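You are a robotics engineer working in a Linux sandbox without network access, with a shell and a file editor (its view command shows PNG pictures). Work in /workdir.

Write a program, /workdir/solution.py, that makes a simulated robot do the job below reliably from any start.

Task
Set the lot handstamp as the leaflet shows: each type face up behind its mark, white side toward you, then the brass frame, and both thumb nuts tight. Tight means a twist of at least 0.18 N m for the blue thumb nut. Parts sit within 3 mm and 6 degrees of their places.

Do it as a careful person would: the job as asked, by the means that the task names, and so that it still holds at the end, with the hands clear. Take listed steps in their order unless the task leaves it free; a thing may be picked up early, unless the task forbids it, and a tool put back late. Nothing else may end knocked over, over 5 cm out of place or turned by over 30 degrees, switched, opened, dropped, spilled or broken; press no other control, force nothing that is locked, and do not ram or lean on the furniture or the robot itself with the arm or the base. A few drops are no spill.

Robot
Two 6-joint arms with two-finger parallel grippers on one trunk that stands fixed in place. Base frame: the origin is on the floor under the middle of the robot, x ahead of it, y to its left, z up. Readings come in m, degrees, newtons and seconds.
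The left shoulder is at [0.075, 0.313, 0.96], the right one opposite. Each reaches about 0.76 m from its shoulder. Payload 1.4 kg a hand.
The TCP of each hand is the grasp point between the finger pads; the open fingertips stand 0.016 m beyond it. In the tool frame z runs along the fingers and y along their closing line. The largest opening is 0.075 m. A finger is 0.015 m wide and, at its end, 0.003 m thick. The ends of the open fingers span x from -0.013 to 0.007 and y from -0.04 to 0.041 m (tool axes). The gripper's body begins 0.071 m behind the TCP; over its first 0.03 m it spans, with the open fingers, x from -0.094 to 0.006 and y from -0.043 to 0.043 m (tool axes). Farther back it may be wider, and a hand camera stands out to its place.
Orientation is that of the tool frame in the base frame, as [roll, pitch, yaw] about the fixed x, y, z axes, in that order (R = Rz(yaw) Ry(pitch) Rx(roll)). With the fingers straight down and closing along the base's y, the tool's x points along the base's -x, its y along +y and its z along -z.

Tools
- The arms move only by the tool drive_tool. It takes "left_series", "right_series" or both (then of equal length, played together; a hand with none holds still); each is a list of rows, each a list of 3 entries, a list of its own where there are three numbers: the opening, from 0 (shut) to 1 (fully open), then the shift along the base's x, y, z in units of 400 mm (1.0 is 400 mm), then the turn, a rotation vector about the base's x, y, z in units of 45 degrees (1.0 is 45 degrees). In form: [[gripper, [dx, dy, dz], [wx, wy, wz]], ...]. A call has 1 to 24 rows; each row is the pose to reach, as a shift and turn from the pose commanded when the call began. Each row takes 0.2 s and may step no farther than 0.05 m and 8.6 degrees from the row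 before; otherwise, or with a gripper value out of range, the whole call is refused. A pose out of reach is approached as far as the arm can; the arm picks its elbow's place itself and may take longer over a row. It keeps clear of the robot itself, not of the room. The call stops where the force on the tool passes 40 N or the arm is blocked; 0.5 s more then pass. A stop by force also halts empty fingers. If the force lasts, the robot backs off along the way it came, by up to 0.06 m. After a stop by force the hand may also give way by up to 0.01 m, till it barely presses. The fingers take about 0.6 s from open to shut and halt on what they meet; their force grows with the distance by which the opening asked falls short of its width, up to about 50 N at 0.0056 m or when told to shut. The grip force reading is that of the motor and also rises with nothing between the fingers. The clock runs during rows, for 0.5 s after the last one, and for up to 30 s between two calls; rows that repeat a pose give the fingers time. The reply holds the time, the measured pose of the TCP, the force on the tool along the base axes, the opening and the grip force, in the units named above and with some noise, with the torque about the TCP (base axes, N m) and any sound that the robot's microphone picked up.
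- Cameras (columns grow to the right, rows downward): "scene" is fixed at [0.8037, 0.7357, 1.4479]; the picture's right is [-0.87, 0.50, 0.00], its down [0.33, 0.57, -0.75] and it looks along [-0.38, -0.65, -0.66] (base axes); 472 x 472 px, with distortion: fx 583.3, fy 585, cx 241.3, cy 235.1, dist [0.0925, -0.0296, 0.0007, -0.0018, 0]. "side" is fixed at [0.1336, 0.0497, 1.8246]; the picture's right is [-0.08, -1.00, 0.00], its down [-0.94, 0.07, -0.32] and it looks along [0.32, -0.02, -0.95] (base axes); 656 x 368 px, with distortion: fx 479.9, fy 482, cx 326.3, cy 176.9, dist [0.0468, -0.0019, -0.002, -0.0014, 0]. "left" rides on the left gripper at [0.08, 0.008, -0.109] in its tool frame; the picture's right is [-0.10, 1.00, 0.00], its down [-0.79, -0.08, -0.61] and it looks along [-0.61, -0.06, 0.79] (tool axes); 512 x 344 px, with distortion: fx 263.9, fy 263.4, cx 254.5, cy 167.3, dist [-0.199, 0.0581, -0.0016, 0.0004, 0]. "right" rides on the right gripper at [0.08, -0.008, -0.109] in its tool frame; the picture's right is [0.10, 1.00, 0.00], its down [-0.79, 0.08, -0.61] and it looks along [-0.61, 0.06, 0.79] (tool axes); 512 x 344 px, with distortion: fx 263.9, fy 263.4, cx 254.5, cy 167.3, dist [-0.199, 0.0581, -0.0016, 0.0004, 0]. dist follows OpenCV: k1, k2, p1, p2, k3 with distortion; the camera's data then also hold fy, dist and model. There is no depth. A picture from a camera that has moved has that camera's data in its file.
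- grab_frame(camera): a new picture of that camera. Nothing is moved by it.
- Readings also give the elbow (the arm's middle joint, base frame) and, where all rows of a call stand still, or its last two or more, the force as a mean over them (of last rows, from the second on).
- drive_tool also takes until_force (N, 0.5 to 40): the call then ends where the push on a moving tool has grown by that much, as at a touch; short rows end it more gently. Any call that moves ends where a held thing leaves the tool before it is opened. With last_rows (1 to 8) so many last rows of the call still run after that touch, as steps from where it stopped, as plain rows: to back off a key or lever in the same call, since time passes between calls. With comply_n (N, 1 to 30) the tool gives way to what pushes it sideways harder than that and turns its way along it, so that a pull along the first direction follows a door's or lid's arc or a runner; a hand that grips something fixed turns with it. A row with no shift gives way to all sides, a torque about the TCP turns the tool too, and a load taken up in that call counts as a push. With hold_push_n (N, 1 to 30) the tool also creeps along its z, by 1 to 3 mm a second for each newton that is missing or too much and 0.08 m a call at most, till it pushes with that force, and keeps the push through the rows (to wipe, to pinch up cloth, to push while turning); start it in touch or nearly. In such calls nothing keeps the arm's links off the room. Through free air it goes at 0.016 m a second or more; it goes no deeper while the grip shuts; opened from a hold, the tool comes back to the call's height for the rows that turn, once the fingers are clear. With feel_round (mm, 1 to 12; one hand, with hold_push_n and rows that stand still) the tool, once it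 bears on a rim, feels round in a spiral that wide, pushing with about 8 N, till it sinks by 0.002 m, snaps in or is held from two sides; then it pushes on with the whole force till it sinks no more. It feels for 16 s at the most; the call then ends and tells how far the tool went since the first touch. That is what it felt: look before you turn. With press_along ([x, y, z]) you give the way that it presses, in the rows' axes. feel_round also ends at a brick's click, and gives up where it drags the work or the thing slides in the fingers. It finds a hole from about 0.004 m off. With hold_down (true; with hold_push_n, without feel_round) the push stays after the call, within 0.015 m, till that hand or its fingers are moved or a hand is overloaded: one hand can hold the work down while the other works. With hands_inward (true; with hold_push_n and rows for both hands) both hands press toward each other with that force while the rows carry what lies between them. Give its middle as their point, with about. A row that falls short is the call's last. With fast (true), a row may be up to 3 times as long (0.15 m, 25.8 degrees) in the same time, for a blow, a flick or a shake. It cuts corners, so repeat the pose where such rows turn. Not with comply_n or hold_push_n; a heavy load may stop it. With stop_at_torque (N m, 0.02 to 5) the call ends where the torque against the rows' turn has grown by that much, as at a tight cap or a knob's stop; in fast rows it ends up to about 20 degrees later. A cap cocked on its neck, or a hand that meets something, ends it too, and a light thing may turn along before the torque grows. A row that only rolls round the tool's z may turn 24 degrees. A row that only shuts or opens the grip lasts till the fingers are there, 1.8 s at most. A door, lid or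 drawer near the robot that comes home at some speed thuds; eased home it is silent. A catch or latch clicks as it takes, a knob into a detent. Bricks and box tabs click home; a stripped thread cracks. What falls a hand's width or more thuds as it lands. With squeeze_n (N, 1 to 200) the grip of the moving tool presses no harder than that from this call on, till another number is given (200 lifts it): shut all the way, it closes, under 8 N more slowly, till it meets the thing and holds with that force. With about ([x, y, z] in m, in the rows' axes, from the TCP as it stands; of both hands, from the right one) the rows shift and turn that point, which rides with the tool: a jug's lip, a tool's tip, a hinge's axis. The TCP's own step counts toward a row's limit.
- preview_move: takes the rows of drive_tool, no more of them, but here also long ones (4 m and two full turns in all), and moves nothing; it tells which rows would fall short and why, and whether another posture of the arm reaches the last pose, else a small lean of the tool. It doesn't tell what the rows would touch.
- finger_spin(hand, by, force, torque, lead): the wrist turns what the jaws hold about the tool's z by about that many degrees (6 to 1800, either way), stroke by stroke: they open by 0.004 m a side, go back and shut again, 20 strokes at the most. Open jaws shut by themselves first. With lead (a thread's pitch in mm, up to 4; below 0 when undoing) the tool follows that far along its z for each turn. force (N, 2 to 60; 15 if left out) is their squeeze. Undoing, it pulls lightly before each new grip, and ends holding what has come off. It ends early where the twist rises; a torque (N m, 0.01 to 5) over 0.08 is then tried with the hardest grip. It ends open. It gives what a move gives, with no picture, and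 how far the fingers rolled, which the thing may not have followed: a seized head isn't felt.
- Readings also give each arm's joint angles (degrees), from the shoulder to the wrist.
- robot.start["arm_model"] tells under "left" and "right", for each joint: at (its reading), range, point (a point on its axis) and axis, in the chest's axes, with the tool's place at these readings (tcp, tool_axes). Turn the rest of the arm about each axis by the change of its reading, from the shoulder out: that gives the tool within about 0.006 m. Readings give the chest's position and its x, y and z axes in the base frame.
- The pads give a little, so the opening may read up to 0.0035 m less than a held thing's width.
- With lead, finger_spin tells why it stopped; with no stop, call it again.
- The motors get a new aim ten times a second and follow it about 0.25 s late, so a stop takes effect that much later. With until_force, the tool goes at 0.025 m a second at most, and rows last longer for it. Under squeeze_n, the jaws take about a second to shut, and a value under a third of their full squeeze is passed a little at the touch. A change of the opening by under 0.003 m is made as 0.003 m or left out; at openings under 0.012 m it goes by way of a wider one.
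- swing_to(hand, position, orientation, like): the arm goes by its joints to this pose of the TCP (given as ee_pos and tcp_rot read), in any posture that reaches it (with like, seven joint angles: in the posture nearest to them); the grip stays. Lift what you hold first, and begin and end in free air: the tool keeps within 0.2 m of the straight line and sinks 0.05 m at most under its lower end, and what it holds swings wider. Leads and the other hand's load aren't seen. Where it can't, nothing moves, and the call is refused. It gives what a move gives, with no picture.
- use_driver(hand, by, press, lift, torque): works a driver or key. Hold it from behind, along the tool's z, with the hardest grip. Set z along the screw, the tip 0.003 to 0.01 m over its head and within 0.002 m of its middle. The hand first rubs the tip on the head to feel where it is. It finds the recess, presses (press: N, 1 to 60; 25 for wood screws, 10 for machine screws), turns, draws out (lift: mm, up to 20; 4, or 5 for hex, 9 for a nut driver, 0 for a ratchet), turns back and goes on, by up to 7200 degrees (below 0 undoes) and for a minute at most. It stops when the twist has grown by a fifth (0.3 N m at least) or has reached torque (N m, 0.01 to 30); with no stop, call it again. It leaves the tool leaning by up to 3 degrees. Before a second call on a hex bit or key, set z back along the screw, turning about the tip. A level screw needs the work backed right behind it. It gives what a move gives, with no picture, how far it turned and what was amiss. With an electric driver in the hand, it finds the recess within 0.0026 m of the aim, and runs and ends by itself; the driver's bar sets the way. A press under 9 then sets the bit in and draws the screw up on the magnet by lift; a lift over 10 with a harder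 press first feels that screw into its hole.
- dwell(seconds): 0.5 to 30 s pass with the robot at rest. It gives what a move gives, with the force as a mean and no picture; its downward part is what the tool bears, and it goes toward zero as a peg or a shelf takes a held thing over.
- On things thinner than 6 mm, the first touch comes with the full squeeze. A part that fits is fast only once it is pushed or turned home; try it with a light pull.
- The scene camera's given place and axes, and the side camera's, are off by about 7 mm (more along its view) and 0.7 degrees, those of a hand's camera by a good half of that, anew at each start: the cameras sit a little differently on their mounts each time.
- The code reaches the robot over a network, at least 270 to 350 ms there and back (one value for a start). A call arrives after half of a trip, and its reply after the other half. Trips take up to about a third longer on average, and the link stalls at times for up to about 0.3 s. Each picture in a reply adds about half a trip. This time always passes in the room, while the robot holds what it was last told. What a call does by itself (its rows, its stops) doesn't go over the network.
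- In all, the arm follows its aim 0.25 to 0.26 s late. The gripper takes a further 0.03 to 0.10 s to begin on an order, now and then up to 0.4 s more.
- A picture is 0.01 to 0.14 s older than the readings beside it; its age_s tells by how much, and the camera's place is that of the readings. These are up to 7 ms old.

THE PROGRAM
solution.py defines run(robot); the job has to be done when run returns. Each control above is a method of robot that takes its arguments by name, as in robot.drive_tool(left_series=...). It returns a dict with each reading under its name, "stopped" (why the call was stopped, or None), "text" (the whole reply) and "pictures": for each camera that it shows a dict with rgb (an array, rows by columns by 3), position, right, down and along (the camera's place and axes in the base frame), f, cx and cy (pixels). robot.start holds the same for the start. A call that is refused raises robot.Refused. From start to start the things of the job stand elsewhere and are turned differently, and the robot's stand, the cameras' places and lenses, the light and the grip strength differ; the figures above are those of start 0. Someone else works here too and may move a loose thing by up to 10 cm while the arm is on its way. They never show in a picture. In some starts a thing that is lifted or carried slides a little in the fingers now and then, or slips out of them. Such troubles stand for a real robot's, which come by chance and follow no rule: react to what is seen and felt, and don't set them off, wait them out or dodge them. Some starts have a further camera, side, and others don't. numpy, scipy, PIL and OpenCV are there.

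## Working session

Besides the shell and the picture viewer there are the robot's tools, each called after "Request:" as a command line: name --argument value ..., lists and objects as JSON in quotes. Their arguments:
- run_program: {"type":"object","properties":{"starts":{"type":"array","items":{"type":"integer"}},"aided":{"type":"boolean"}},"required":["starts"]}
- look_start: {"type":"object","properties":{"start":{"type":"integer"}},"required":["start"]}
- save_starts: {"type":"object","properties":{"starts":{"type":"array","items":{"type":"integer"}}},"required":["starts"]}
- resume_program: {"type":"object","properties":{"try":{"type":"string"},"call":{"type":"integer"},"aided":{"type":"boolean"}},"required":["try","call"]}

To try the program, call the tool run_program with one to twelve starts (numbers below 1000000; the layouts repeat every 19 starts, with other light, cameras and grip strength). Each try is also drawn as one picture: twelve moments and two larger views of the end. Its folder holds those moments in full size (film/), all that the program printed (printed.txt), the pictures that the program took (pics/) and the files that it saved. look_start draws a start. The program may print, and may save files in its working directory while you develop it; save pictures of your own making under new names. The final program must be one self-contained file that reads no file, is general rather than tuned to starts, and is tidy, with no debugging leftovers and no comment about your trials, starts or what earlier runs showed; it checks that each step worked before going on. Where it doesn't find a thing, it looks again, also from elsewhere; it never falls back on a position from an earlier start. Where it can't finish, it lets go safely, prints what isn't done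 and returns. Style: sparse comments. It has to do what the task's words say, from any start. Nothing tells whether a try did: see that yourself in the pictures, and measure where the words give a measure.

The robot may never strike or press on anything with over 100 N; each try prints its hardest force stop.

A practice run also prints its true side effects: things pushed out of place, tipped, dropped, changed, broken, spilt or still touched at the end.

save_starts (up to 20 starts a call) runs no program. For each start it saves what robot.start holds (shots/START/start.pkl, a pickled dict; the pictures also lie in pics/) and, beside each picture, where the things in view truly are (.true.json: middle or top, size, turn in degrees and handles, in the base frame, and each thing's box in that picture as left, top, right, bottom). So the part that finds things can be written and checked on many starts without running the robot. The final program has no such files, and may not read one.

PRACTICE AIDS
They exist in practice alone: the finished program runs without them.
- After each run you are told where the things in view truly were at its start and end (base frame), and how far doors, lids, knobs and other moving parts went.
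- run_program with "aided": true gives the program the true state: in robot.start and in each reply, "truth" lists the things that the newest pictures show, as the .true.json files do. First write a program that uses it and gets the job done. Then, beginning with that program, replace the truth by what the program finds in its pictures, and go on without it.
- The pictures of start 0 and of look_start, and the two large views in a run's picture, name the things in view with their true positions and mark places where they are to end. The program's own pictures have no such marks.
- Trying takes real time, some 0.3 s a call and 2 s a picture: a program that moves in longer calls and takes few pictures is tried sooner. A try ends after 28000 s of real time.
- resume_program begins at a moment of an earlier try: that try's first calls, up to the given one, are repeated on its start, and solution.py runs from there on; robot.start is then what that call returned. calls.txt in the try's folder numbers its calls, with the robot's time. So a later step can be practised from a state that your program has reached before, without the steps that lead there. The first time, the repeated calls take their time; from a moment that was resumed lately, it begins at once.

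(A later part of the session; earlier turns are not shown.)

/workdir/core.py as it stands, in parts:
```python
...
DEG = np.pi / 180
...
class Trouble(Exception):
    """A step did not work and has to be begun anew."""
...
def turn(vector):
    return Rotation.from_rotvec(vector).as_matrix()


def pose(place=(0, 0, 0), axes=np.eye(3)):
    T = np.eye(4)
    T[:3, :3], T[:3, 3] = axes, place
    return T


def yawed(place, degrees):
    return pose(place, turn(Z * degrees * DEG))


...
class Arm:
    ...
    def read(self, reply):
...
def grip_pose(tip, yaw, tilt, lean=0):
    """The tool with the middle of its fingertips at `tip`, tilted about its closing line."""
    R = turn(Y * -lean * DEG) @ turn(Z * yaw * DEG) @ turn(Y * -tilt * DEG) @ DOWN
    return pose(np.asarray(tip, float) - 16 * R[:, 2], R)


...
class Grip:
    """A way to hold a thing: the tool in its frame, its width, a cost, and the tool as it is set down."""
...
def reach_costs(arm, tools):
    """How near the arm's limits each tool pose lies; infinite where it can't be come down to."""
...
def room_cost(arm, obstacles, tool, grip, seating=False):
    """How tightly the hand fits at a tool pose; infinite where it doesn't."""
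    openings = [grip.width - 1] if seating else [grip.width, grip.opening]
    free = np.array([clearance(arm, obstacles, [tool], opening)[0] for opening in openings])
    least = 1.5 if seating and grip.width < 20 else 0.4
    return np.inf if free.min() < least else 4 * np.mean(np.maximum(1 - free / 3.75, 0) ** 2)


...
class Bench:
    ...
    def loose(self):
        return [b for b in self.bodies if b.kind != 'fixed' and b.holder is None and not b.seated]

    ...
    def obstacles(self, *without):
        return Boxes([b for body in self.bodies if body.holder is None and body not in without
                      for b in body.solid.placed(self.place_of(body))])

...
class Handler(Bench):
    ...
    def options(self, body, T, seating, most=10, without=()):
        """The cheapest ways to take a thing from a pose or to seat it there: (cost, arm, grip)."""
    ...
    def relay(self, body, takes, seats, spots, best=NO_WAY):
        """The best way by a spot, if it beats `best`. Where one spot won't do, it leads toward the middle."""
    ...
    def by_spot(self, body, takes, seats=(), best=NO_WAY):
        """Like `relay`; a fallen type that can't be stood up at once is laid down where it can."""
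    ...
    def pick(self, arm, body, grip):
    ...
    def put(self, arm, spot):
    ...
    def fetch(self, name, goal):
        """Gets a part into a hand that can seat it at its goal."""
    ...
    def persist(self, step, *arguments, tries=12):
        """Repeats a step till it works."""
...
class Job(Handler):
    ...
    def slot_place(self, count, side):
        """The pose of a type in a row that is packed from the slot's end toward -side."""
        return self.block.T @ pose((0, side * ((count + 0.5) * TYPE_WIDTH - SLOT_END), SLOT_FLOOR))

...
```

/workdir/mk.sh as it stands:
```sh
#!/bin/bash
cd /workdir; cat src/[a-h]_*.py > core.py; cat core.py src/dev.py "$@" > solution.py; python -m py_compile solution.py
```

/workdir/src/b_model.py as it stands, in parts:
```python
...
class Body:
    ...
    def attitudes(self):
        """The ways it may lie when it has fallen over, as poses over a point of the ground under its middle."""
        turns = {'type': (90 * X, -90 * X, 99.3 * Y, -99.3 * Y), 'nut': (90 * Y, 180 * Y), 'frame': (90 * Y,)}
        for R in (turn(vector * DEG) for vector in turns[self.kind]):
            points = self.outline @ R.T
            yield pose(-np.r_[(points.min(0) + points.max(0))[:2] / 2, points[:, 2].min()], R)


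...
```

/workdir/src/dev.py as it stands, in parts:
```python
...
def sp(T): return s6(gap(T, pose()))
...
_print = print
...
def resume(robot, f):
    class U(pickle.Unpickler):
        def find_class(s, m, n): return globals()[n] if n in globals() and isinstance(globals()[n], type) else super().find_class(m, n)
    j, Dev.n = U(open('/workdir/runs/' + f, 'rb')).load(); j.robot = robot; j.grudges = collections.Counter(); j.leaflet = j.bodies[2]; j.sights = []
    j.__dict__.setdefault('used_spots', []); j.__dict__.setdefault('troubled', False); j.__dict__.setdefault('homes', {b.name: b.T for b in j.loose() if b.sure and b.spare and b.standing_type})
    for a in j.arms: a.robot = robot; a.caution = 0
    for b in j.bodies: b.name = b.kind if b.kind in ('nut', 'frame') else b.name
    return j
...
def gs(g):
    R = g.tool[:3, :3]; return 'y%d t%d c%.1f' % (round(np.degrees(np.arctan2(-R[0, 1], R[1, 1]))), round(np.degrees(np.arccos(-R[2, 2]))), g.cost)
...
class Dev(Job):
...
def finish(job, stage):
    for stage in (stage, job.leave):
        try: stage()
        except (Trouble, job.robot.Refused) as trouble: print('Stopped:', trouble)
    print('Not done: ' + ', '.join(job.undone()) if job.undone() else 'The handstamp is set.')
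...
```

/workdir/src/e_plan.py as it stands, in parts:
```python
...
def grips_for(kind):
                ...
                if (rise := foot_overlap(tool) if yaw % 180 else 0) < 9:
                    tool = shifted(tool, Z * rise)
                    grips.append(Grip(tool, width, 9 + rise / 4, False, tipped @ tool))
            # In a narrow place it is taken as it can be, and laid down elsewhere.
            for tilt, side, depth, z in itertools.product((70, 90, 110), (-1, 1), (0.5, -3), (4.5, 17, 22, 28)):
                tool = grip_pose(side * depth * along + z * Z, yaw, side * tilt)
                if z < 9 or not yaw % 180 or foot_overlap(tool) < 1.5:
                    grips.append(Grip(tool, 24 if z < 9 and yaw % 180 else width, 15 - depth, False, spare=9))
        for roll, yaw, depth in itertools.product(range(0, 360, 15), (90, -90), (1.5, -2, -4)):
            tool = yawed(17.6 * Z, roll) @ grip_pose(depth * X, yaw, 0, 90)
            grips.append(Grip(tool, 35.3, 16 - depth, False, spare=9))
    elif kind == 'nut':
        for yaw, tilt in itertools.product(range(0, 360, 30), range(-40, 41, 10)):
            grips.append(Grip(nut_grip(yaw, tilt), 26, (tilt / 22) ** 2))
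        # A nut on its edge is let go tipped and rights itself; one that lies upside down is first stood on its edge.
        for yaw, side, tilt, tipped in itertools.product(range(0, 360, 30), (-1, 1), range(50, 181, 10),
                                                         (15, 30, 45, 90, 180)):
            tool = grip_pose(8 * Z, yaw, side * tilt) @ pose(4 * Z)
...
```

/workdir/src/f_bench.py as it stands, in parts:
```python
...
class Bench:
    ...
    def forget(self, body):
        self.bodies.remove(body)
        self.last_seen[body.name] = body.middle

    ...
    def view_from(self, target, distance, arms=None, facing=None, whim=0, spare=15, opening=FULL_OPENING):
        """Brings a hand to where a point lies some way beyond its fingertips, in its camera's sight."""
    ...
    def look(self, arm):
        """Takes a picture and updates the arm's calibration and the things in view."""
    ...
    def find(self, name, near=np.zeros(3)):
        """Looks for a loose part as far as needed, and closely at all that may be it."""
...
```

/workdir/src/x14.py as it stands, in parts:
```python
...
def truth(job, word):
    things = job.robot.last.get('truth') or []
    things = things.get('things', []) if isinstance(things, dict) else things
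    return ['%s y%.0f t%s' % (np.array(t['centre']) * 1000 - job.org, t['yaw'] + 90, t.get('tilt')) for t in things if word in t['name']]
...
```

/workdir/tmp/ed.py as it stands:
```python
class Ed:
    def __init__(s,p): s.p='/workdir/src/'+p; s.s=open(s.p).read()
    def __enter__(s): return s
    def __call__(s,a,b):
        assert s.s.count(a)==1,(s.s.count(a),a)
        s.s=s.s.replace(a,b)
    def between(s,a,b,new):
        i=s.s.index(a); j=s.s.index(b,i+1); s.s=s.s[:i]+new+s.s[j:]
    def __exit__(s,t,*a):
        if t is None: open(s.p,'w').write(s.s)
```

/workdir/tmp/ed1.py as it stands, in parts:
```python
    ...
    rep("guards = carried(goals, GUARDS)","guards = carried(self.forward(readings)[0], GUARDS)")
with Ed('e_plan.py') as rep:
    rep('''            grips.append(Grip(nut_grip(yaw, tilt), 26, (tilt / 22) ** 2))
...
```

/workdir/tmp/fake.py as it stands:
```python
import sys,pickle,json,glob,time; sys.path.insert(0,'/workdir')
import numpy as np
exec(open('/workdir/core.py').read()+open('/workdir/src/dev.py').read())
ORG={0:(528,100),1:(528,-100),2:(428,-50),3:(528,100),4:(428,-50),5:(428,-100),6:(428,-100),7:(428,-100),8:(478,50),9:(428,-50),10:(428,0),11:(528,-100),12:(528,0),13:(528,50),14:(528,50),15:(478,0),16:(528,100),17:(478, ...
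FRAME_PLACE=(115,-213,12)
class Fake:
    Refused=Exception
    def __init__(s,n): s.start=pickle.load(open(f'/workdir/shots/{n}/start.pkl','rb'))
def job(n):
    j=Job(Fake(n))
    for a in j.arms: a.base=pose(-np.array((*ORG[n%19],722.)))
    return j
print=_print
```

```bash
cd /workdir; n=$(grep -n "checkpoint c426" runs/069_start386/trace.txt | head -1 | cut -d: -f1); tail -n +$((n-3)) runs/069_start386/trace.txt | grep -v "^    k" | cut -c1-190 | head -50; cat > tmp/q9.py <<'E'
exec(open('/workdir/tmp/fake.py').read())
j=resume(Fake(6),'069_start386/c512.ck'); j.whim=0
for b in j.loose():
    if b.kind=='type' and not b.standing_type: print(b.name,sp(b.T),b.sure)
b=[b for b in j.loose() if b.kind=='type' and b.T[2,2]<-0.9][0]
t=time.time()
takes=j.options(b,b.T,False,40); print(len(takes),[('%.1f'%c,a.side,gs(g)) for c,a,g in takes[:12]])
o=j.by_spot(b,takes); print(o[0],o[1] and o[1].side,o[2] and gs(o[2]),o[3] is not None and sp(o[3]),time.time()-t)
E
python tmp/q9.py
```

```text
done clear_hand clock 1054 cpu 0
  view_from [-65.8 224.7   0. ] 130
checkpoint c426 call 426
  view_from [-65.8 224.7  15. ] 90
   spot type 0.00 type ? mid[-95.1  27.8  -5.1] t90 TRUE 9[-144.  240.    6.] y197 t180 T[-95.  27.  -5.] y127 t90 O[ -44. -340.    2.] y180 t120
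   stock +type ?[-93.3 10.1 -5.1 | 6.3 -124.3 -124.3]
  view_from [-95.2  28.7  -5.1] 55 None -84.2 0
   spot type 0.00 type ? mid[-95.2  27.3  -5.3] t90! TRUE 9[-144.  240.    6.] y197 t180 T[-95.  27.  -5.] y127 t90 O[ -44. -340.    2.] y180 t120
   stock -type ?[-93.3 9.4 -5.1 | 6.3 -124.3 -124.3] +type ?[-93.4 9.7 -5.2 | -90.1 -4.6 4.5]!
  pick left type ?[-93.4 9.7 -5.2 | -90.1 -4.6 4.5] y-90 t40 c5.2
     send 2 [-95.8 42.5 5.5 | -37.0 -41.0 -79.3] F[-0.3, 0.4, 0.5] M[0.03, -0.01, 0.01] o15.1 f17
  put left [-56.0 40.0 0.0 | 0.0 0.0 -60.0]
   stock +type T[-56.9 40.4 -0.0 | 0.1 -0.0 -60.0]!
  view_from [-65.8 224.7  15. ] 90
   spot type 0.00 type ? mid[-144.   240.7   14.2] t141 TRUE 9[-144.  240.    6.] y197 t180 O[ -44. -340.    2.] y180 t120
   stock +type ?[-154.9 238.3 28.1 | -165.3 -23.1 -58.6]
  view_from [-143.4  240.8   13.5] 55 None 106.9 0
   spot type 0.00 type ? mid[-146.6  235.8    5. ] t121 TRUE 9[-144.  240.    6.] y197 t180 O[ -44. -340.    2.] y180 t120
   stock -type ?[-154.9 238.3 28.1 | -165.3 -23.1 -58.6] +type ?[-142.3 250.4 14.2 | 96.0 -77.3 26.6]
  view_from [-146.8  235.     4.5] 55 None 120.1 4
   spot type 0.00 type ? mid[-144.6  240.3    5.8] t179 TRUE 9[-144.  240.    6.] y197 t180 O[ -44. -340.    2.] y180 t120
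   stock -type ?[-142.3 250.4 14.2 | 96.0 -77.3 26.6] +type ?[-144.5 240.5 23.6 | 177.6 25.8 -0.6]
  view_from [-144.6  240.3    4.9] 55 None 286.5 8
   spot type 0.00 type ? mid[-144.5  240.2    5.8] t179! TRUE 9[-144.  240.    6.] y197 t180 O[ -44. -340.    2.] y180 t120
   stock -type ?[-144.4 240.7 22.8 | 177.3 24.0 -0.4] +type ?[-144.4 240.4 23.6 | 177.5 25.3 -0.3]!
  in_the_way type ?[-144.4 240.4 23.6 | 177.5 25.3 -0.3] -> None
>> Trouble: no way to take the type 9
  clear_hand
     send 5 [-151.2 269.0 110.3 | -17.2 -20.8 -79.1] F[-0.8, -0.3, -0.8] M[0.0, 0.03, 0.0] o75.0 f0
  view_from [-144.5  240.2    4.9] 55 None 106.2 0
   spot type 0.00 type ? mid[-144.1  239.4    5.8] t180! TRUE 9[-144.  240.    6.] y197 t180 O[ -44. -340.    2.] y180 t120
   stock -type ?[-144.6 240.6 23.2 | 177.3 27.5 0.5] +type ?[-144.0 239.4 23.5 | -177.9 -26.5 0.3]!
  in_the_way type ?[-144.0 239.4 23.5 | -177.9 -26.5 0.3] -> None
>> Trouble: no way to take the type 9
  clear_hand
     send 5 [-150.1 252.6 114.7 | -5.4 -9.0 -59.3] F[-0.1, 0.6, 0.0] M[0.02, 0.0, 0.01] o75.0 f0
  view_from [-144.1  239.4    4.8] 55 None 107.0 0
   spot type 0.00 type ? mid[-144.7  238.4    5.9] t179! TRUE 9[-144.  240.    6.] y197 t180 O[ -44. -340.    2.] y180 t120
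   stock -type ?[-144.7 240.1 22.9 | 177.9 25.5 -0.6] +type ?[-144.7 238.8 23.6 | 177.0 25.9 -0.1]!
  in_the_way type ?[-144.7 238.8 23.6 | 177.0 25.9 -0.1] -> None
>> Trouble: no way to take the type 9
  clear_hand
     send 5 [-147.2 254.7 113.4 | -7.0 -7.4 -79.6] F[0.6, -0.4, 0.0] M[0.01, -0.04, 0.03] o75.0 f0
  view_from [-144.6  238.4    4.9] 55 None 106.6 0
   spot type 0.00 type ? mid[-144.   238.9    5.9] t179! TRUE 9[-144.  240.    6.] y197 t180 O[ -44. -340.    2.] y180 t120
   stock -type ?[-144.6 239.8 23.1 | 177.1 30.0 0.9] +type ?[-144.2 239.1 23.6 | 176.8 29.1 0.5]!
  in_the_way type ?[-144.2 239.1 23.6 | 176.8 29.1 0.5] -> None
>> Trouble: no way to take the type 9
  clear_hand
     send 6 [-160.2 265.0 111.5 | -13.1 -23.1 -59.3] F[-0.5, 0.0, -1.6] M[0.01, -0.01, -0.02] o75.0 f0
type ? [-144.2 239.5 23.6 | 26.5 -178.0 1.7] False
0 []
inf None None False 5.913020610809326
```

```bash
cd /workdir; grep -n "attitudes" src/[a-h]_*.py; cat > tmp/q9.py <<'E'
exec(open('/workdir/tmp/fake.py').read())
j=resume(Fake(6),'069_start386/c512.ck'); j.whim=0
b=[b for b in j.loose() if b.kind=='type' and b.T[2,2]<-0.9][0]
ob=j.obstacles(b)
for yaw in (0,180,90,-90):
  along=turn(Z*yaw*DEG)@X
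  for side in (-1,1):
    row=[]
    for tilt in range(130,181,10):
        tool=grip_pose(side*.5*along+(21 if yaw%180==0 else 2)*Z,yaw,side*tilt); g=Grip(tool,13.8 if yaw%180==0 else 24,0)
        T=b.T@tool
        row.append('%d:'%tilt+'/'.join('%.0f'%reach_costs(a,T[None])[0] for a in j.arms)+' r%.0f'%room_cost(j.arms[0],ob,T,g))
    print(yaw,side,' | '.join(row))
E
python tmp/q9.py
```

```text
src/b_model.py:167:    def attitudes(self):
src/b_model.py:243:# a patch shows, the steps of the search, and groups of attitudes to begin from.
src/f_bench.py:292:    def fit_flat(self, sights, sample, pixel, attitudes):
src/f_bench.py:295:        for level, attitude in itertools.product(LEVELS, attitudes):
src/f_bench.py:314:            if fits and any(fit[0] > 1.05 * fits[0][0] for fit in self.fit_flat(sights, sample, pixel, sample.attitudes())):
src/f_bench.py:351:        for pixel, level, attitudes in itertools.product(pixels, (-3, 9, 25, 45), turns):
src/f_bench.py:353:            fits.append(fitted([yawed(place, yaw) @ T for yaw in range(0, 360, 15) for T in attitudes]))
src/f_bench.py:355:        flat_fits = [fit for pixel in pixels for fit in self.fit_flat(sights, sample, pixel, sample.attitudes())]
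src/g_job.py:78:        for attitude in sorted(body.attitudes(), key=lambda T: -T[2, :3] @ body.T[2, :3]):
0 -1 130:inf/inf r0 | 140:inf/inf r0 | 150:inf/inf r0 | 160:inf/inf r0 | 170:2/0 r0 | 180:0/inf r0
0 1 130:5/inf rinf | 140:0/inf rinf | 150:0/inf rinf | 160:0/inf r0 | 170:0/inf r0 | 180:0/inf r0
180 -1 130:inf/inf rinf | 140:inf/inf r1 | 150:inf/inf r0 | 160:inf/inf r0 | 170:inf/inf r0 | 180:inf/inf r0
180 1 130:inf/inf r0 | 140:inf/inf r0 | 150:inf/inf r0 | 160:inf/inf r0 | 170:inf/inf r0 | 180:inf/inf r0
90 -1 130:0/inf r0 | 140:0/inf r0 | 150:0/inf r0 | 160:0/inf r0 | 170:0/inf r0 | 180:0/inf r0
90 1 130:inf/inf r0 | 140:2/inf r0 | 150:0/inf r0 | 160:0/inf r0 | 170:0/inf r0 | 180:0/inf r0
-90 -1 130:inf/0 r0 | 140:inf/0 r0 | 150:inf/0 r0 | 160:inf/0 r0 | 170:inf/1 r0 | 180:inf/inf r0
-90 1 130:9/inf r0 | 140:inf/inf r0 | 150:inf/inf r0 | 160:inf/inf r0 | 170:inf/inf r0 | 180:inf/inf r0
```

```bash
cd /workdir; cp -r src tmp/src_069; PYTHONPATH=tmp python - <<'E'
from ed import Ed
with Ed('e_plan.py') as rep:
    rep("""        for roll, yaw, depth in itertools.product(range(0, 360, 15), (90, -90), (1.5, -2, -4)):
""","""            # One that stands on its head is taken by its foot.
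            for tilt in (-140, -130, -120, 120, 130, 140):
                grips.append(Grip(grip_pose(8 * Z, yaw, tilt), 24 if yaw % 180 else width, 15, False))
        for roll, yaw, depth in itertools.product(range(0, 360, 15), (90, -90), (1.5, -2, -4)):
""")
E
./mk.sh; cat > tmp/q9.py <<'E'
exec(open('/workdir/tmp/fake.py').read())
j=resume(Fake(6),'069_start386/c512.ck'); j.whim=0
b=[b for b in j.loose() if b.kind=='type' and b.T[2,2]<-0.9][0]
T0=b.T.copy(); rng=np.random.default_rng(0)
for k in range(14):
    t=time.time()
    if k: b.T=yawed((rng.uniform(-150,-90),rng.uniform(-280,280),0),rng.uniform(0,360))@pose(23.4*Z,turn(Y*np.pi))
    takes=j.options(b,b.T,False,40)
    o=j.by_spot(b,takes); print(b.T[:2,3],len(takes),'%.1f'%o[0],o[1] and o[1].side,o[2] and (gs(o[2]),o[2].width),o[3] is not None and sp(o[3]),'%.1f'%(time.time()-t))
E
python tmp/q9.py
```

```text
[-144.2  239.5] 6 22.1 right ('y-90 t130 c15.0', 24) [-120.9 55.4 -5.1 | -29.6 110.4 -110.4] 34.2
[-111.8 -128.9] 6 22.4 left ('y90 t130 c15.0', 24) [-120.9 104.6 -5.1 | 29.6 110.4 110.4] 32.1
[-149.   175.4] 6 21.3 right ('y180 t140 c15.0', 13.8) [-120.6 54.8 1.3 | 51.4 89.1 -43.7] 11.8
[-113.6  128.5] 4 22.1 right ('y90 t130 c15.0', 24) [-120.9 55.4 -5.1 | 87.8 23.5 23.5] 32.0
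[-93.9 176.9] 5 32.1 right ('y0 t140 c15.0', 13.8) [-120.6 54.8 1.3 | 99.2 -57.3 84.3] 25.5
[ -98.6 -261.2] 6 16.8 right ('y0 t135 c9.0', 13.8) [-64.6 14.8 13.3 | 51.4 89.1 -43.7] 14.3
[-139.5  203.4] 4 22.1 right ('y90 t130 c15.0', 24) [-120.9 55.4 -5.1 | 87.8 23.5 23.5] 64.6
[-132.   -43.3] 0 inf None None False 5.9
[-142.5   95.5] 6 19.2 right ('y180 t135 c9.0', 13.8) [-120.6 54.8 1.3 | 51.4 89.1 -43.7] 20.8
[-113.1  -65.1] 6 22.4 right ('y-90 t140 c15.0', 24) [-112.0 22.2 -5.1 | 0.0 127.3 127.3] 55.3
[-91.1 103.9] 15 15.4 right ('y180 t135 c9.0', 13.8) [-120.6 54.8 1.3 | 51.4 89.1 -43.7] 17.2
[-108.7  -62.2] 4 15.3 right ('y0 t135 c9.0', 13.8) [-120.6 54.8 1.3 | 99.2 -57.3 84.3] 31.8
[-106.7   14.2] 13 15.8 right ('y0 t135 c9.0', 13.8) [-64.6 14.8 13.3 | 51.4 89.1 -43.7] 14.2
[-120.8  218.1] 7 22.7 left ('y90 t130 c15.0', 24) [-120.9 104.6 -5.1 | 29.6 110.4 110.4] 50.7
```

```bash
cd /workdir; cat > tmp/p.py <<'E'

def main(robot):
    job = resume(robot, '069_start386/c512.ck'); job.survey = lambda: None; finish(job, job.do)
E
./mk.sh tmp/p.py; grep -n "checkpoint c512" -A3 runs/069_start386/trace.txt; sed -n 510,516p runs/069_start386/calls.txt | cut -c1-150
```

```text
490:checkpoint c512 call 512
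491-  clear_hand
492-     send 4 [-142.5 234.9 114.3 | 2.2 4.7 -60.0] F[1.3, 0.7, -1.0] M[-0.01, 0.0, 0.02] o74.5 f0
493-done clear_hand clock 1429 cpu 0
510 1417.8 s grab_frame
511 1427.0 s swing_to
512 1428.6 s drive_tool
513 1433.3 s drive_tool
```

Request:
resume_program --try "069_start386" --call 512 --aided true

```text
start 386: the program ran to its end; ended at 1432 s after 0 calls; force stops 0; side effects: none; picture: runs/070_start386/film.png
truly, at the start (base frame, m): figure nine type middle [0.383, 0.205, 0.74], turned -90.0 degrees; figure two type middle [0.383, 0.117, 0.74], turned -90.0 degrees; letter l type middle [0.383, 0.073, 0.74], turned -90.0 degrees; figure three type middle [0.445, 0.161, 0.74], turned -90.0 degrees; figure seven type middle [0.445, 0.117, 0.74], turned -90.0 degrees; figure four type middle [0.445, 0.073, 0.74], turned -90.0 degrees; letter t type middle [0.383, -0.361, 0.74], turned -90.0 degrees; letter o type middle [0.383, -0.405, 0.74], turned -90.0 degrees; brass clamp frame middle [0.543, -0.313, 0.738], turned -90.0 degrees; blue thumb nut middle [0.453, -0.295, 0.728], turned -90.0 degrees; blue thumb nut middle [0.453, -0.365, 0.728], turned -90.0 degrees; letter e type middle [0.383, 0.161, 0.74], turned -90.0 degrees; letter f type middle [0.383, -0.273, 0.74], turned -90.0 degrees; stamp leaflet middle [0.56, 0.018, 0.867], turned -90.0 degrees; figure five type middle [0.445, 0.205, 0.74], turned -90.0 degrees; figure one type middle [0.383, -0.317, 0.74], turned -90.0 degrees
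truly, at the end (base frame, m): figure nine type middle [0.377, -0.237, 0.729], turned -64.0 degrees; figure two type middle [0.383, 0.117, 0.74], turned -90.0 degrees; letter l type middle [0.383, 0.073, 0.74], turned -90.0 degrees; figure three type middle [0.445, 0.161, 0.74], turned -90.0 degrees; figure seven type middle [0.445, 0.117, 0.74], turned -90.0 degrees; figure four type middle [0.445, 0.073, 0.74], turned -90.0 degrees; letter t type middle [0.281, 0.155, 0.72], turned -171.0 degrees; letter o type middle [0.384, -0.44, 0.724], turned 90.0 degrees; brass clamp frame middle [0.543, -0.313, 0.738], turned -90.0 degrees; blue thumb nut middle [0.453, -0.295, 0.728], turned -90.0 degrees; blue thumb nut middle [0.453, -0.365, 0.728], turned -90.0 degrees; letter e type middle [0.383, 0.161, 0.74], turned -90.0 degrees; figure five type middle [0.445, 0.205, 0.74], turned -90.0 degrees; packing carton right flap middle [0.53, 0.28, 0.866], turned to 5.0 degrees (shut -90.0, open 60.0); stamp leaflet middle [0.56, 0.018, 0.867], turned -90.0 degrees; handstamp block middle [0.428, -0.1, 0.744], turned -90.0 degrees
truly, parts that move: packing carton right flap turns from -90 (shut) to 60 (open) degrees: 5 at the start, 5 to 5 on the way, 5 at the end; packing carton front flap turns from -90 (shut) to 60 (open) degrees: 6 at the start, 6 to 6 on the way, 6 at the end; packing carton left flap turns from -90 (shut) to 60 (open) degrees: 7 at the start, 7 to 7 on the way, 7 at the end; packing carton back flap turns from -90 (shut) to 60 (open) degrees: 4 at the start, 4 to 4 on the way, 4 at the end
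Traceback (most recent call last):
  File "solution.py", line 2551, in finish
    try: stage()
         ~~~~~^^
  File "solution.py", line 2382, in do
    self.persist(self.survey, tries=1)
    ~~~~~~~~~~~~^^^^^^^^^^^^^^^^^^^^^^
  File "solution.py", line 2510, in persist
    self.ck('c%d' % self.robot.n); t = time.process_time()
    ~~~~~~~^^^^^^^^^^^^^^^^^^^^^^
  File "solution.py", line 2506, in ck
    pickle.dump((self, Dev.n), open(name + '.ck', 'wb')); self.robot = r; self.view = v
    ~~~~~~~~~~~^^^^^^^^^^^^^^^^^^^^^^^^^^^^^^^^^^^^^^^^^
AttributeError: Can't get local object 'main.<locals>.<lambda>'

During handling of the above exception, another exception occurred:

Traceback (most recent call last):
  File "solution.py", line 2545, in run
    try: main(p)
         ~~~~^^^
  File "solution.py", line 2562, in main
    job = resume(robot, '069_start386/c512.ck'); job.survey = lambda: None; finish(job, job.do)
                                                                            ~~~~~~^^^^^^^^^^^^^
  File "solution.py", line 2552, in finish
    except (Trouble, job.robot.Refused) as trouble: print('Stopped:', trouble)
                     ^^^^^^^^^^^^^^^^^
AttributeError: 'NoneType' object has no attribute 'Refused'
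```

```bash
cd /workdir; cat > tmp/p.py <<'E'

def lay(job, name, attitudes, xs):
    body = job.find(name) if name else [b for b in job.loose() if b.kind == 'type' and not b.standing_type][0]
    takes = [(cost, arm, dataclasses.replace(grip, down=None)) for cost, arm, grip in job.options(body, body.T, False, 60)]
    spots = np.array([T for T in job.spots(body) if T[0, 3] in xs]); spots = spots[job.rng.permutation(len(spots))[:40]]
    _, arm, grip, spot = min((job.relay(body, takes, [], spots @ A) for A in attitudes(body)), key=by_first)
    if arm is None: raise Trouble('no way to lay')
    job.pick(arm, body, grip); job.put(arm, spot); job.last_seen['type 3'] = spot[:3, 3]
    job.look(job.view_from(spot[:3, 3] * (1, 1, 0), 130)); _print('  lies', *truth(job, 'three'))
def main(robot):
    job = Dev(robot)
    def stage():
        job.persist(job.survey); goal = job.slot_place(0, 1)
        def take(): return job.fetch('type 3', goal)
        for r in range(2):
            lay(job, 'type 3', lambda b: list(b.attitudes()), (-56, -112))
            lay(job, 'type 3', lambda b: [pose(35.5 * Z, turn(Y * np.pi))], (-112,))
            for b in list(job.loose()):
                if b.kind == 'type' and not b.standing_type: job.forget(b)
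            t = job.arms[0].reply['clock']; arm = job.persist(take); _print('recovered in', arm.reply['clock'] - t); job.persist(job.clear_hand)
    finish(job, stage)
E
./mk.sh src/x14.py tmp/p.py; sed -n '/def forget/,/def survey/p' src/f_bench.py | head -120
```

```text
    def forget(self, body):
        self.bodies.remove(body)
        self.last_seen[body.name] = body.middle

    # Moving

    def travel(self, arm, goal, opening=None):
        """Goes to a tool pose by a low and short way that keeps clear of everything."""
        obstacles, ends = self.obstacles(), np.array([arm.tool, goal])
        load = carried(arm.grip, arm.held.outline) if arm.held else None
        at_ends = clearance(arm, obstacles, ends, opening or arm.opening, load)
        if arm.joints_for(goal)[1] < 2 or at_ends[1] < 0:
            raise Trouble('a pose is out of the %s hand\'s reach' % arm.side)

        def tried(vias):
            q, room = arm.joints_for(np.array([*vias, goal]))
            path = arm.paced(np.vstack([arm.joints, q[:-1][room[:-1] > 3], q[-1]]))
            tools = arm.tools_at(path)
            needed = (at_ends - 1.5 + 0.2 * norm(tools[:, None, :3, 3] - ends[:, :3, 3], axis=-1)).min(1).clip(max=14)
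            return (clearance(arm, obstacles, tools, opening or arm.opening, load) - needed).min(), path, vias

        def ways():
            for level, front in itertools.product((0, 92, 120, 150), (np.inf, 5, -35, -80, -130)):
                rises = np.maximum(level - ends[:, 2, 3], 0)
                # Beside the leaflet the way bends outward.
                outer = [shifted(T, (-0.25 * rise, -15 * (T[0, 3] > 60 > front), rise)) for T, rise in zip(ends, rises)]
                inner = [shifted(T, X * min(front - T[0, 3], 0)) for T in outer]
                yield outer[0], *inner, outer[1]
            for _ in range(80):
                yield [shifted(T, self.rng.normal(0, 18, 3)) for T in best[2]]

        best = -np.inf,
        for vias in ways():
            best = max(best, tried(vias), key=by_first)
            if best[0] >= 0:
                break
        if best[0] < -6:
            raise Trouble('no free way for the %s hand' % arm.side)
        arm.follow(best[1], opening)

    def park(self, arm):
        goal = arm.base @ pose((230, 480 * arm.mirror, 950), DOWN)
        if norm(gap(goal, arm.tool)[:3]) > 40:
            self.travel(arm, goal)

    def use(self, arm):
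        if self.active is not arm:
            self.park(self.arms[1 - self.arms.index(arm)])
            # A stop of the other arm also changes what this one is commanded.
            arm.aim_anew()
            self.active = arm

    def view_from(self, target, distance, arms=None, facing=None, whim=0, spare=15, opening=FULL_OPENING):
        """Brings a hand to where a point lies some way beyond its fingertips, in its camera's sight."""
        most_tilt = 40 if facing is None else 25
        ways = np.array(list(itertools.product(range(-120, 121, 20), range(-20, most_tilt + 1, 15), (1, 1.35))))
        tools = np.array([grip_pose(target, yaw, tilt) @ pose(-Z * distance * far) for yaw, tilt, far in ways])
        yaws, tilts, fars = ways.T
        taste = (yaws / 60) ** 2 if facing is None else 12 * np.sin((yaws - facing) * DEG) ** 2
        taste = taste + ((tilts - 12) / 20) ** 2 + 6 * (fars - 1) + self.whims(len(ways), whim)
        arms, obstacles = arms or self.arms, self.obstacles()
        eyes = np.array([(tools @ arm.mount)[:, :3, 3] for arm in arms])
        costs = np.array([reach_costs(arm, tools) + taste + 1.5 * (arm is not self.active) for arm in arms])
        if target[2] < BLOCK_TOP:
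            costs += [10 * np.isfinite(self.stamp().cast(target, unit(places - target))[0]) for places in eyes]
        for k, i in zip(*np.unravel_index(np.argsort(costs, None)[:np.isfinite(costs).sum()], costs.shape)):
            eye = eyes[k, i]
            if (clearance(arms[k], obstacles, tools[i:i + 1], opening)[0] > spare
                    and obstacles.cast(eye, unit(target - eye)[None])[0][0] > norm(target - eye) - 45):
                self.use(arms[k])
                self.travel(arms[k], tools[i], opening)
                return arms[k]
        raise Trouble('no place to look from')

    # Seeing

    def place_camera(self, view, doubt):
        """Moves a view's camera to where the things at rest fit best; gives the share of edges that do."""
        expected = view.T
        edges = Edges(view, self.bodies, 5, [body for body in self.bodies if body.holder is None])
        if len(edges) < 30:
            return 0

        def tried(start, reaches=(8, 5, 3, 2)):
            view.T = start
            return align(view, edges, expected, doubt, reaches), view.T

        best = tried(expected)
        if best[0] < 0.7 or np.trace(doubt[:3, :3]) > 200:
            faces = np.array([carried(b.T, FACE * Z[None])[0] for b in self.bodies if b.kind == 'type'])
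            view.T = expected
            best = max([best] + [tried(T) for T in camera_guesses(view, 2 * doubt, faces.reshape(-1, 3))], key=by_first)
        for k in range(60):
            if best[0] > 0.7 - 0.004 * k:
                break
            centre, size = (best[1], 0.1) if k % 2 else (expected, 1 + k / 10)
            start = nudged(centre, self.rng.multivariate_normal(np.zeros(6), size * doubt))
            best = max(best, tried(start, (12, 8, 5, 3, 2)), key=by_first)
        view.T = best[1]
        return best[0]

    def look(self, arm):
        """Takes a picture and updates the arm's calibration and the things in view."""
        view = self.view = arm.picture()
        expected, self.found = view.T, {}
        for _ in range(2):
            view.T, doubt = expected, arm.camera_doubt()
            if self.place_camera(view, doubt) > 0.4:
                break
            arm.distrust()
        else:
            raise Unseen('the %s camera does not make out the board' % arm.side)
        if arm.held:
            self.follow_held(arm)
        camera_doubt, found = adjust(view, Edges(view, self.bodies), expected, doubt, (5, 4, 3, 3, 2, 2))
        arm.learn(view.T, camera_doubt)
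        for body, (T, body_doubt, count, share) in found.items():
            self.found[body] = count, share
            if count < 12 or share < 0.45 or body is self.board:
                continue
```

Request:
run_program --starts '[405,411,414]' --aided true

```text
start 405: the program ran to its end; ended at 83 s after 46 calls; force stops 0; side effects: none; picture: runs/071_start405/film.png
truly, at the start (base frame, m): figure nine type middle [0.383, 0.205, 0.74], turned -90.0 degrees; figure two type middle [0.383, 0.117, 0.74], turned -90.0 degrees; letter l type middle [0.383, 0.073, 0.74], turned -90.0 degrees; figure three type middle [0.445, 0.161, 0.74], turned -90.0 degrees; figure seven type middle [0.445, 0.117, 0.74], turned -90.0 degrees; figure four type middle [0.445, 0.073, 0.74], turned -90.0 degrees; letter t type middle [0.383, -0.361, 0.74], turned -90.0 degrees; letter o type middle [0.383, -0.405, 0.74], turned -90.0 degrees; brass clamp frame middle [0.543, -0.313, 0.738], turned -90.0 degrees; blue thumb nut middle [0.453, -0.295, 0.728], turned -90.0 degrees; blue thumb nut middle [0.453, -0.365, 0.728], turned -90.0 degrees; packing carton front flap middle [0.47, 0.365, 0.87], turned to 6.0 degrees (shut -90.0, open 60.0); packing carton left flap middle [0.53, 0.45, 0.866], turned to 7.0 degrees (shut -90.0, open 60.0); packing carton back flap middle [0.589, 0.365, 0.87], turned to 4.0 degrees (shut -90.0, open 60.0); packing carton right flap middle [0.53, 0.28, 0.866], turned to 5.0 degrees (shut -90.0, open 60.0); packing carton middle [0.53, 0.365, 0.773], turned -90.0 degrees
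truly, at the end (base frame, m): figure nine type middle [0.383, 0.205, 0.74], turned -90.0 degrees; figure two type middle [0.383, 0.117, 0.74], turned -90.0 degrees; letter l type middle [0.383, 0.073, 0.74], turned -90.0 degrees; figure three type middle [0.316, -0.061, 0.717], turned 119.0 degrees; figure seven type middle [0.445, 0.117, 0.74], turned -90.0 degrees; figure four type middle [0.445, 0.073, 0.74], turned -90.0 degrees; letter t type middle [0.383, -0.361, 0.74], turned -90.0 degrees; letter o type middle [0.383, -0.405, 0.74], turned -90.0 degrees; brass clamp frame middle [0.543, -0.313, 0.738], turned -90.0 degrees; blue thumb nut middle [0.453, -0.295, 0.728], turned -90.0 degrees; blue thumb nut middle [0.453, -0.365, 0.728], turned -90.0 degrees; packing carton front flap middle [0.47, 0.365, 0.87], turned to 6.0 degrees (shut -90.0, open 60.0); packing carton left flap middle [0.53, 0.45, 0.866], turned to 7.0 degrees (shut -90.0, open 60.0); figure one type middle [0.383, -0.317, 0.74], turned -90.0 degrees; dispatch card middle [0.43, 0.6, 0.71], turned -87.0 degrees; letter f type middle [0.383, -0.273, 0.74], turned -90.0 degrees
truly, parts that move: packing carton front flap turns from -90 (shut) to 60 (open) degrees: 6 at the start, 6 to 6 on the way, 6 at the end; packing carton left flap turns from -90 (shut) to 60 (open) degrees: 7 at the start, 7 to 7 on the way, 7 at the end; packing carton back flap turns from -90 (shut) to 60 (open) degrees: 4 at the start, 4 to 4 on the way, 4 at the end; packing carton right flap turns from -90 (shut) to 60 (open) degrees: 5 at the start, 5 to 5 on the way, 5 at the end
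  lies [-112.   39.   -5.] y209 t90
Stopped: no way to lay
Not done: type L, type O, type T, type 4, type 7, type 2, type 9, type 3, the brass frame, a tight thumb nut, a tight thumb nut

start 411: the program ran to its end; ended at 44 s after 25 calls; force stops 0; side effects: none; picture: runs/071_start411/film.png
truly, at the start (base frame, m): figure nine type middle [0.483, 0.305, 0.74], turned -90.0 degrees; figure two type middle [0.483, 0.217, 0.74], turned -90.0 degrees; letter l type middle [0.483, 0.173, 0.74], turned -90.0 degrees; figure three type middle [0.545, 0.261, 0.74], turned -90.0 degrees; figure seven type middle [0.545, 0.217, 0.74], turned -90.0 degrees; figure four type middle [0.545, 0.173, 0.74], turned -90.0 degrees; letter t type middle [0.483, -0.261, 0.74], turned -90.0 degrees; letter o type middle [0.483, -0.305, 0.74], turned -90.0 degrees; brass clamp frame middle [0.643, -0.213, 0.738], turned -90.0 degrees; blue thumb nut middle [0.553, -0.195, 0.728], turned -90.0 degrees; blue thumb nut middle [0.553, -0.265, 0.728], turned -90.0 degrees; packing carton front flap middle [0.57, 0.465, 0.87], turned to 6.0 degrees (shut -90.0, open 60.0); packing carton left flap middle [0.63, 0.55, 0.866], turned to 7.0 degrees (shut -90.0, open 60.0); packing carton right flap middle [0.63, 0.38, 0.866], turned to 5.0 degrees (shut -90.0, open 60.0); dispatch card middle [0.53, 0.7, 0.71], turned -87.0 degrees; packing carton middle [0.63, 0.465, 0.773], turned -90.0 degrees
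truly, at the end (base frame, m): figure nine type middle [0.483, 0.305, 0.74], turned -90.0 degrees; figure two type middle [0.483, 0.217, 0.74], turned -90.0 degrees; letter l type middle [0.483, 0.173, 0.74], turned -90.0 degrees; figure three type middle [0.545, 0.261, 0.74], turned -90.0 degrees; figure seven type middle [0.545, 0.217, 0.74], turned -90.0 degrees; figure four type middle [0.545, 0.173, 0.74], turned -90.0 degrees; letter t type middle [0.483, -0.261, 0.74], turned -90.0 degrees; letter o type middle [0.483, -0.305, 0.74], turned -90.0 degrees; brass clamp frame middle [0.643, -0.213, 0.738], turned -90.0 degrees; blue thumb nut middle [0.553, -0.195, 0.728], turned -90.0 degrees; blue thumb nut middle [0.553, -0.265, 0.728], turned -90.0 degrees; packing carton front flap middle [0.57, 0.465, 0.87], turned to 6.0 degrees (shut -90.0, open 60.0); letter e type middle [0.483, 0.261, 0.74], turned -90.0 degrees; figure one type middle [0.483, -0.217, 0.74], turned -90.0 degrees; packing carton left flap middle [0.63, 0.55, 0.866], turned to 7.0 degrees (shut -90.0, open 60.0); figure five type middle [0.545, 0.305, 0.74], turned -90.0 degrees
truly, parts that move: packing carton front flap turns from -90 (shut) to 60 (open) degrees: 6 at the start, 6 to 6 on the way, 6 at the end; packing carton left flap turns from -90 (shut) to 60 (open) degrees: 7 at the start, 7 to 7 on the way, 7 at the end; packing carton right flap turns from -90 (shut) to 60 (open) degrees: 5 at the start, 5 to 5 on the way, 5 at the end
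Stopped: no way to lay
Not done: type L, type O, type T, type 4, type 7, type 2, type 9, type 3, the brass frame, a tight thumb nut, a tight thumb nut

start 414: the program ran to its end; ended at 45 s after 25 calls; force stops 0; side effects: none; picture: runs/071_start414/film.png
truly, at the start (base frame, m): figure nine type middle [0.433, 0.305, 0.74], turned -90.0 degrees; figure two type middle [0.433, 0.217, 0.74], turned -90.0 degrees; letter l type middle [0.433, 0.173, 0.74], turned -90.0 degrees; figure three type middle [0.495, 0.261, 0.74], turned -90.0 degrees; figure seven type middle [0.495, 0.217, 0.74], turned -90.0 degrees; figure four type middle [0.495, 0.173, 0.74], turned -90.0 degrees; letter t type middle [0.433, -0.261, 0.74], turned -90.0 degrees; letter o type middle [0.433, -0.305, 0.74], turned -90.0 degrees; brass clamp frame middle [0.593, -0.213, 0.738], turned -90.0 degrees; blue thumb nut middle [0.503, -0.195, 0.728], turned -90.0 degrees; blue thumb nut middle [0.503, -0.265, 0.728], turned -90.0 degrees; packing carton front flap middle [0.52, 0.465, 0.87], turned to 6.0 degrees (shut -90.0, open 60.0); packing carton left flap middle [0.58, 0.55, 0.866], turned to 7.0 degrees (shut -90.0, open 60.0); packing carton right flap middle [0.58, 0.38, 0.866], turned to 5.0 degrees (shut -90.0, open 60.0); packing carton middle [0.58, 0.465, 0.773], turned -90.0 degrees; packing carton back flap middle [0.639, 0.465, 0.87], turned to 4.0 degrees (shut -90.0, open 60.0)
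truly, at the end (base frame, m): figure nine type middle [0.433, 0.305, 0.74], turned -90.0 degrees; figure two type middle [0.433, 0.217, 0.74], turned -90.0 degrees; letter l type middle [0.433, 0.173, 0.74], turned -90.0 degrees; figure three type middle [0.495, 0.261, 0.74], turned -90.0 degrees; figure seven type middle [0.495, 0.217, 0.74], turned -90.0 degrees; figure four type middle [0.495, 0.173, 0.74], turned -90.0 degrees; letter t type middle [0.433, -0.261, 0.74], turned -90.0 degrees; letter o type middle [0.433, -0.305, 0.74], turned -90.0 degrees; brass clamp frame middle [0.593, -0.213, 0.738], turned -90.0 degrees; blue thumb nut middle [0.503, -0.195, 0.728], turned -90.0 degrees; blue thumb nut middle [0.503, -0.265, 0.728], turned -90.0 degrees; packing carton front flap middle [0.52, 0.465, 0.87], turned to 6.0 degrees (shut -90.0, open 60.0); packing carton left flap middle [0.58, 0.55, 0.866], turned to 7.0 degrees (shut -90.0, open 60.0); letter e type middle [0.433, 0.261, 0.74], turned -90.0 degrees; packing carton right flap middle [0.58, 0.38, 0.866], turned to 5.0 degrees (shut -90.0, open 60.0); figure five type middle [0.495, 0.305, 0.74], turned -90.0 degrees
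truly, parts that move: packing carton front flap turns from -90 (shut) to 60 (open) degrees: 6 at the start, 6 to 6 on the way, 6 at the end; packing carton left flap turns from -90 (shut) to 60 (open) degrees: 7 at the start, 7 to 7 on the way, 7 at the end; packing carton right flap turns from -90 (shut) to 60 (open) degrees: 5 at the start, 5 to 5 on the way, 5 at the end; packing carton back flap turns from -90 (shut) to 60 (open) degrees: 4 at the start, 4 to 4 on the way, 4 at the end
Stopped: no way to lay
Not done: type L, type O, type T, type 4, type 7, type 2, type 9, type 3, the brass frame, a tight thumb nut, a tight thumb nut
```

```bash
cd /workdir; python - <<'E'
s=open('tmp/p.py').read()
s=s.replace("job.options(body, body.T, False, 60)]","job.options(body, body.T, False, 2000)\n             if any((A @ grip.tool)[2, 2] < -0.6 for A in attitudes(body))]")
s=s.replace("spots = spots[job.rng.permutation(len(spots))[:40]]","")
open('tmp/p.py','w').write(s)
E
./mk.sh src/x14.py tmp/p.py
```

```text
(no output)
```

Request:
run_program --starts '[405,414]' --aided true

```text
start 405: the program ran to its end; ended at 84 s after 46 calls; force stops 0; side effects: none; picture: runs/072_start405/film.png
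truly, at the start (base frame, m): figure nine type middle [0.383, 0.205, 0.74], turned -90.0 degrees; figure two type middle [0.383, 0.117, 0.74], turned -90.0 degrees; letter l type middle [0.383, 0.073, 0.74], turned -90.0 degrees; figure three type middle [0.445, 0.161, 0.74], turned -90.0 degrees; figure seven type middle [0.445, 0.117, 0.74], turned -90.0 degrees; figure four type middle [0.445, 0.073, 0.74], turned -90.0 degrees; letter t type middle [0.383, -0.361, 0.74], turned -90.0 degrees; letter o type middle [0.383, -0.405, 0.74], turned -90.0 degrees; brass clamp frame middle [0.543, -0.313, 0.738], turned -90.0 degrees; blue thumb nut middle [0.453, -0.295, 0.728], turned -90.0 degrees; blue thumb nut middle [0.453, -0.365, 0.728], turned -90.0 degrees; packing carton front flap middle [0.47, 0.365, 0.87], turned to 6.0 degrees (shut -90.0, open 60.0); packing carton left flap middle [0.53, 0.45, 0.866], turned to 7.0 degrees (shut -90.0, open 60.0); packing carton back flap middle [0.589, 0.365, 0.87], turned to 4.0 degrees (shut -90.0, open 60.0); packing carton right flap middle [0.53, 0.28, 0.866], turned to 5.0 degrees (shut -90.0, open 60.0); packing carton middle [0.53, 0.365, 0.773], turned -90.0 degrees
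truly, at the end (base frame, m): figure nine type middle [0.383, 0.205, 0.74], turned -90.0 degrees; figure two type middle [0.383, 0.117, 0.74], turned -90.0 degrees; letter l type middle [0.383, 0.073, 0.74], turned -90.0 degrees; figure three type middle [0.372, -0.101, 0.729], turned 121.0 degrees; figure seven type middle [0.445, 0.117, 0.74], turned -90.0 degrees; figure four type middle [0.445, 0.073, 0.74], turned -90.0 degrees; letter t type middle [0.383, -0.361, 0.74], turned -90.0 degrees; letter o type middle [0.383, -0.405, 0.74], turned -90.0 degrees; brass clamp frame middle [0.543, -0.313, 0.738], turned -90.0 degrees; blue thumb nut middle [0.453, -0.295, 0.728], turned -90.0 degrees; blue thumb nut middle [0.453, -0.365, 0.728], turned -90.0 degrees; packing carton front flap middle [0.47, 0.365, 0.87], turned to 6.0 degrees (shut -90.0, open 60.0); packing carton left flap middle [0.53, 0.45, 0.866], turned to 7.0 degrees (shut -90.0, open 60.0); figure one type middle [0.383, -0.317, 0.74], turned -90.0 degrees; dispatch card middle [0.43, 0.6, 0.71], turned -87.0 degrees; letter f type middle [0.383, -0.273, 0.74], turned -90.0 degrees
truly, parts that move: packing carton front flap turns from -90 (shut) to 60 (open) degrees: 6 at the start, 6 to 6 on the way, 6 at the end; packing carton left flap turns from -90 (shut) to 60 (open) degrees: 7 at the start, 7 to 7 on the way, 7 at the end; packing carton back flap turns from -90 (shut) to 60 (open) degrees: 4 at the start, 4 to 4 on the way, 4 at the end; packing carton right flap turns from -90 (shut) to 60 (open) degrees: 5 at the start, 5 to 5 on the way, 5 at the end
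  lies [-56.  -1.   7.] y211 t90
Stopped: no way to lay
Not done: type L, type O, type T, type 4, type 7, type 2, type 9, type 3, the brass frame, a tight thumb nut, a tight thumb nut

start 414: the program ran to its end; ended at 96 s after 48 calls; force stops 0; side effects: none; picture: runs/072_start414/film.png
truly, at the start (base frame, m): figure nine type middle [0.433, 0.305, 0.74], turned -90.0 degrees; figure two type middle [0.433, 0.217, 0.74], turned -90.0 degrees; letter l type middle [0.433, 0.173, 0.74], turned -90.0 degrees; figure three type middle [0.495, 0.261, 0.74], turned -90.0 degrees; figure seven type middle [0.495, 0.217, 0.74], turned -90.0 degrees; figure four type middle [0.495, 0.173, 0.74], turned -90.0 degrees; letter t type middle [0.433, -0.261, 0.74], turned -90.0 degrees; letter o type middle [0.433, -0.305, 0.74], turned -90.0 degrees; brass clamp frame middle [0.593, -0.213, 0.738], turned -90.0 degrees; blue thumb nut middle [0.503, -0.195, 0.728], turned -90.0 degrees; blue thumb nut middle [0.503, -0.265, 0.728], turned -90.0 degrees; packing carton front flap middle [0.52, 0.465, 0.87], turned to 6.0 degrees (shut -90.0, open 60.0); packing carton left flap middle [0.58, 0.55, 0.866], turned to 7.0 degrees (shut -90.0, open 60.0); packing carton right flap middle [0.58, 0.38, 0.866], turned to 5.0 degrees (shut -90.0, open 60.0); packing carton middle [0.58, 0.465, 0.773], turned -90.0 degrees; packing carton back flap middle [0.639, 0.465, 0.87], turned to 4.0 degrees (shut -90.0, open 60.0)
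truly, at the end (base frame, m): figure nine type middle [0.433, 0.305, 0.74], turned -90.0 degrees; figure two type middle [0.433, 0.217, 0.74], turned -90.0 degrees; letter l type middle [0.433, 0.173, 0.74], turned -90.0 degrees; figure three type middle [0.425, 0.0, 0.732], turned 120.0 degrees; figure seven type middle [0.495, 0.217, 0.74], turned -90.0 degrees; figure four type middle [0.495, 0.173, 0.74], turned -90.0 degrees; letter t type middle [0.433, -0.261, 0.74], turned -90.0 degrees; letter o type middle [0.433, -0.305, 0.74], turned -90.0 degrees; brass clamp frame middle [0.593, -0.213, 0.738], turned -90.0 degrees; blue thumb nut middle [0.503, -0.195, 0.728], turned -90.0 degrees; blue thumb nut middle [0.503, -0.265, 0.728], turned -90.0 degrees; packing carton front flap middle [0.52, 0.465, 0.87], turned to 6.0 degrees (shut -90.0, open 60.0); packing carton left flap middle [0.58, 0.55, 0.866], turned to 7.0 degrees (shut -90.0, open 60.0); letter e type middle [0.433, 0.261, 0.74], turned -90.0 degrees; packing carton right flap middle [0.58, 0.38, 0.866], turned to 5.0 degrees (shut -90.0, open 60.0); figure five type middle [0.495, 0.305, 0.74], turned -90.0 degrees
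truly, parts that move: packing carton front flap turns from -90 (shut) to 60 (open) degrees: 6 at the start, 6 to 6 on the way, 6 at the end; packing carton left flap turns from -90 (shut) to 60 (open) degrees: 7 at the start, 7 to 7 on the way, 7 at the end; packing carton right flap turns from -90 (shut) to 60 (open) degrees: 5 at the start, 5 to 5 on the way, 5 at the end; packing carton back flap turns from -90 (shut) to 60 (open) degrees: 4 at the start, 4 to 4 on the way, 4 at the end
  lies [-53.   0.  10.] y210 t100
Stopped: no way to lay
Not done: type L, type O, type T, type 4, type 7, type 2, type 9, type 3, the brass frame, a tight thumb nut, a tight thumb nut
```

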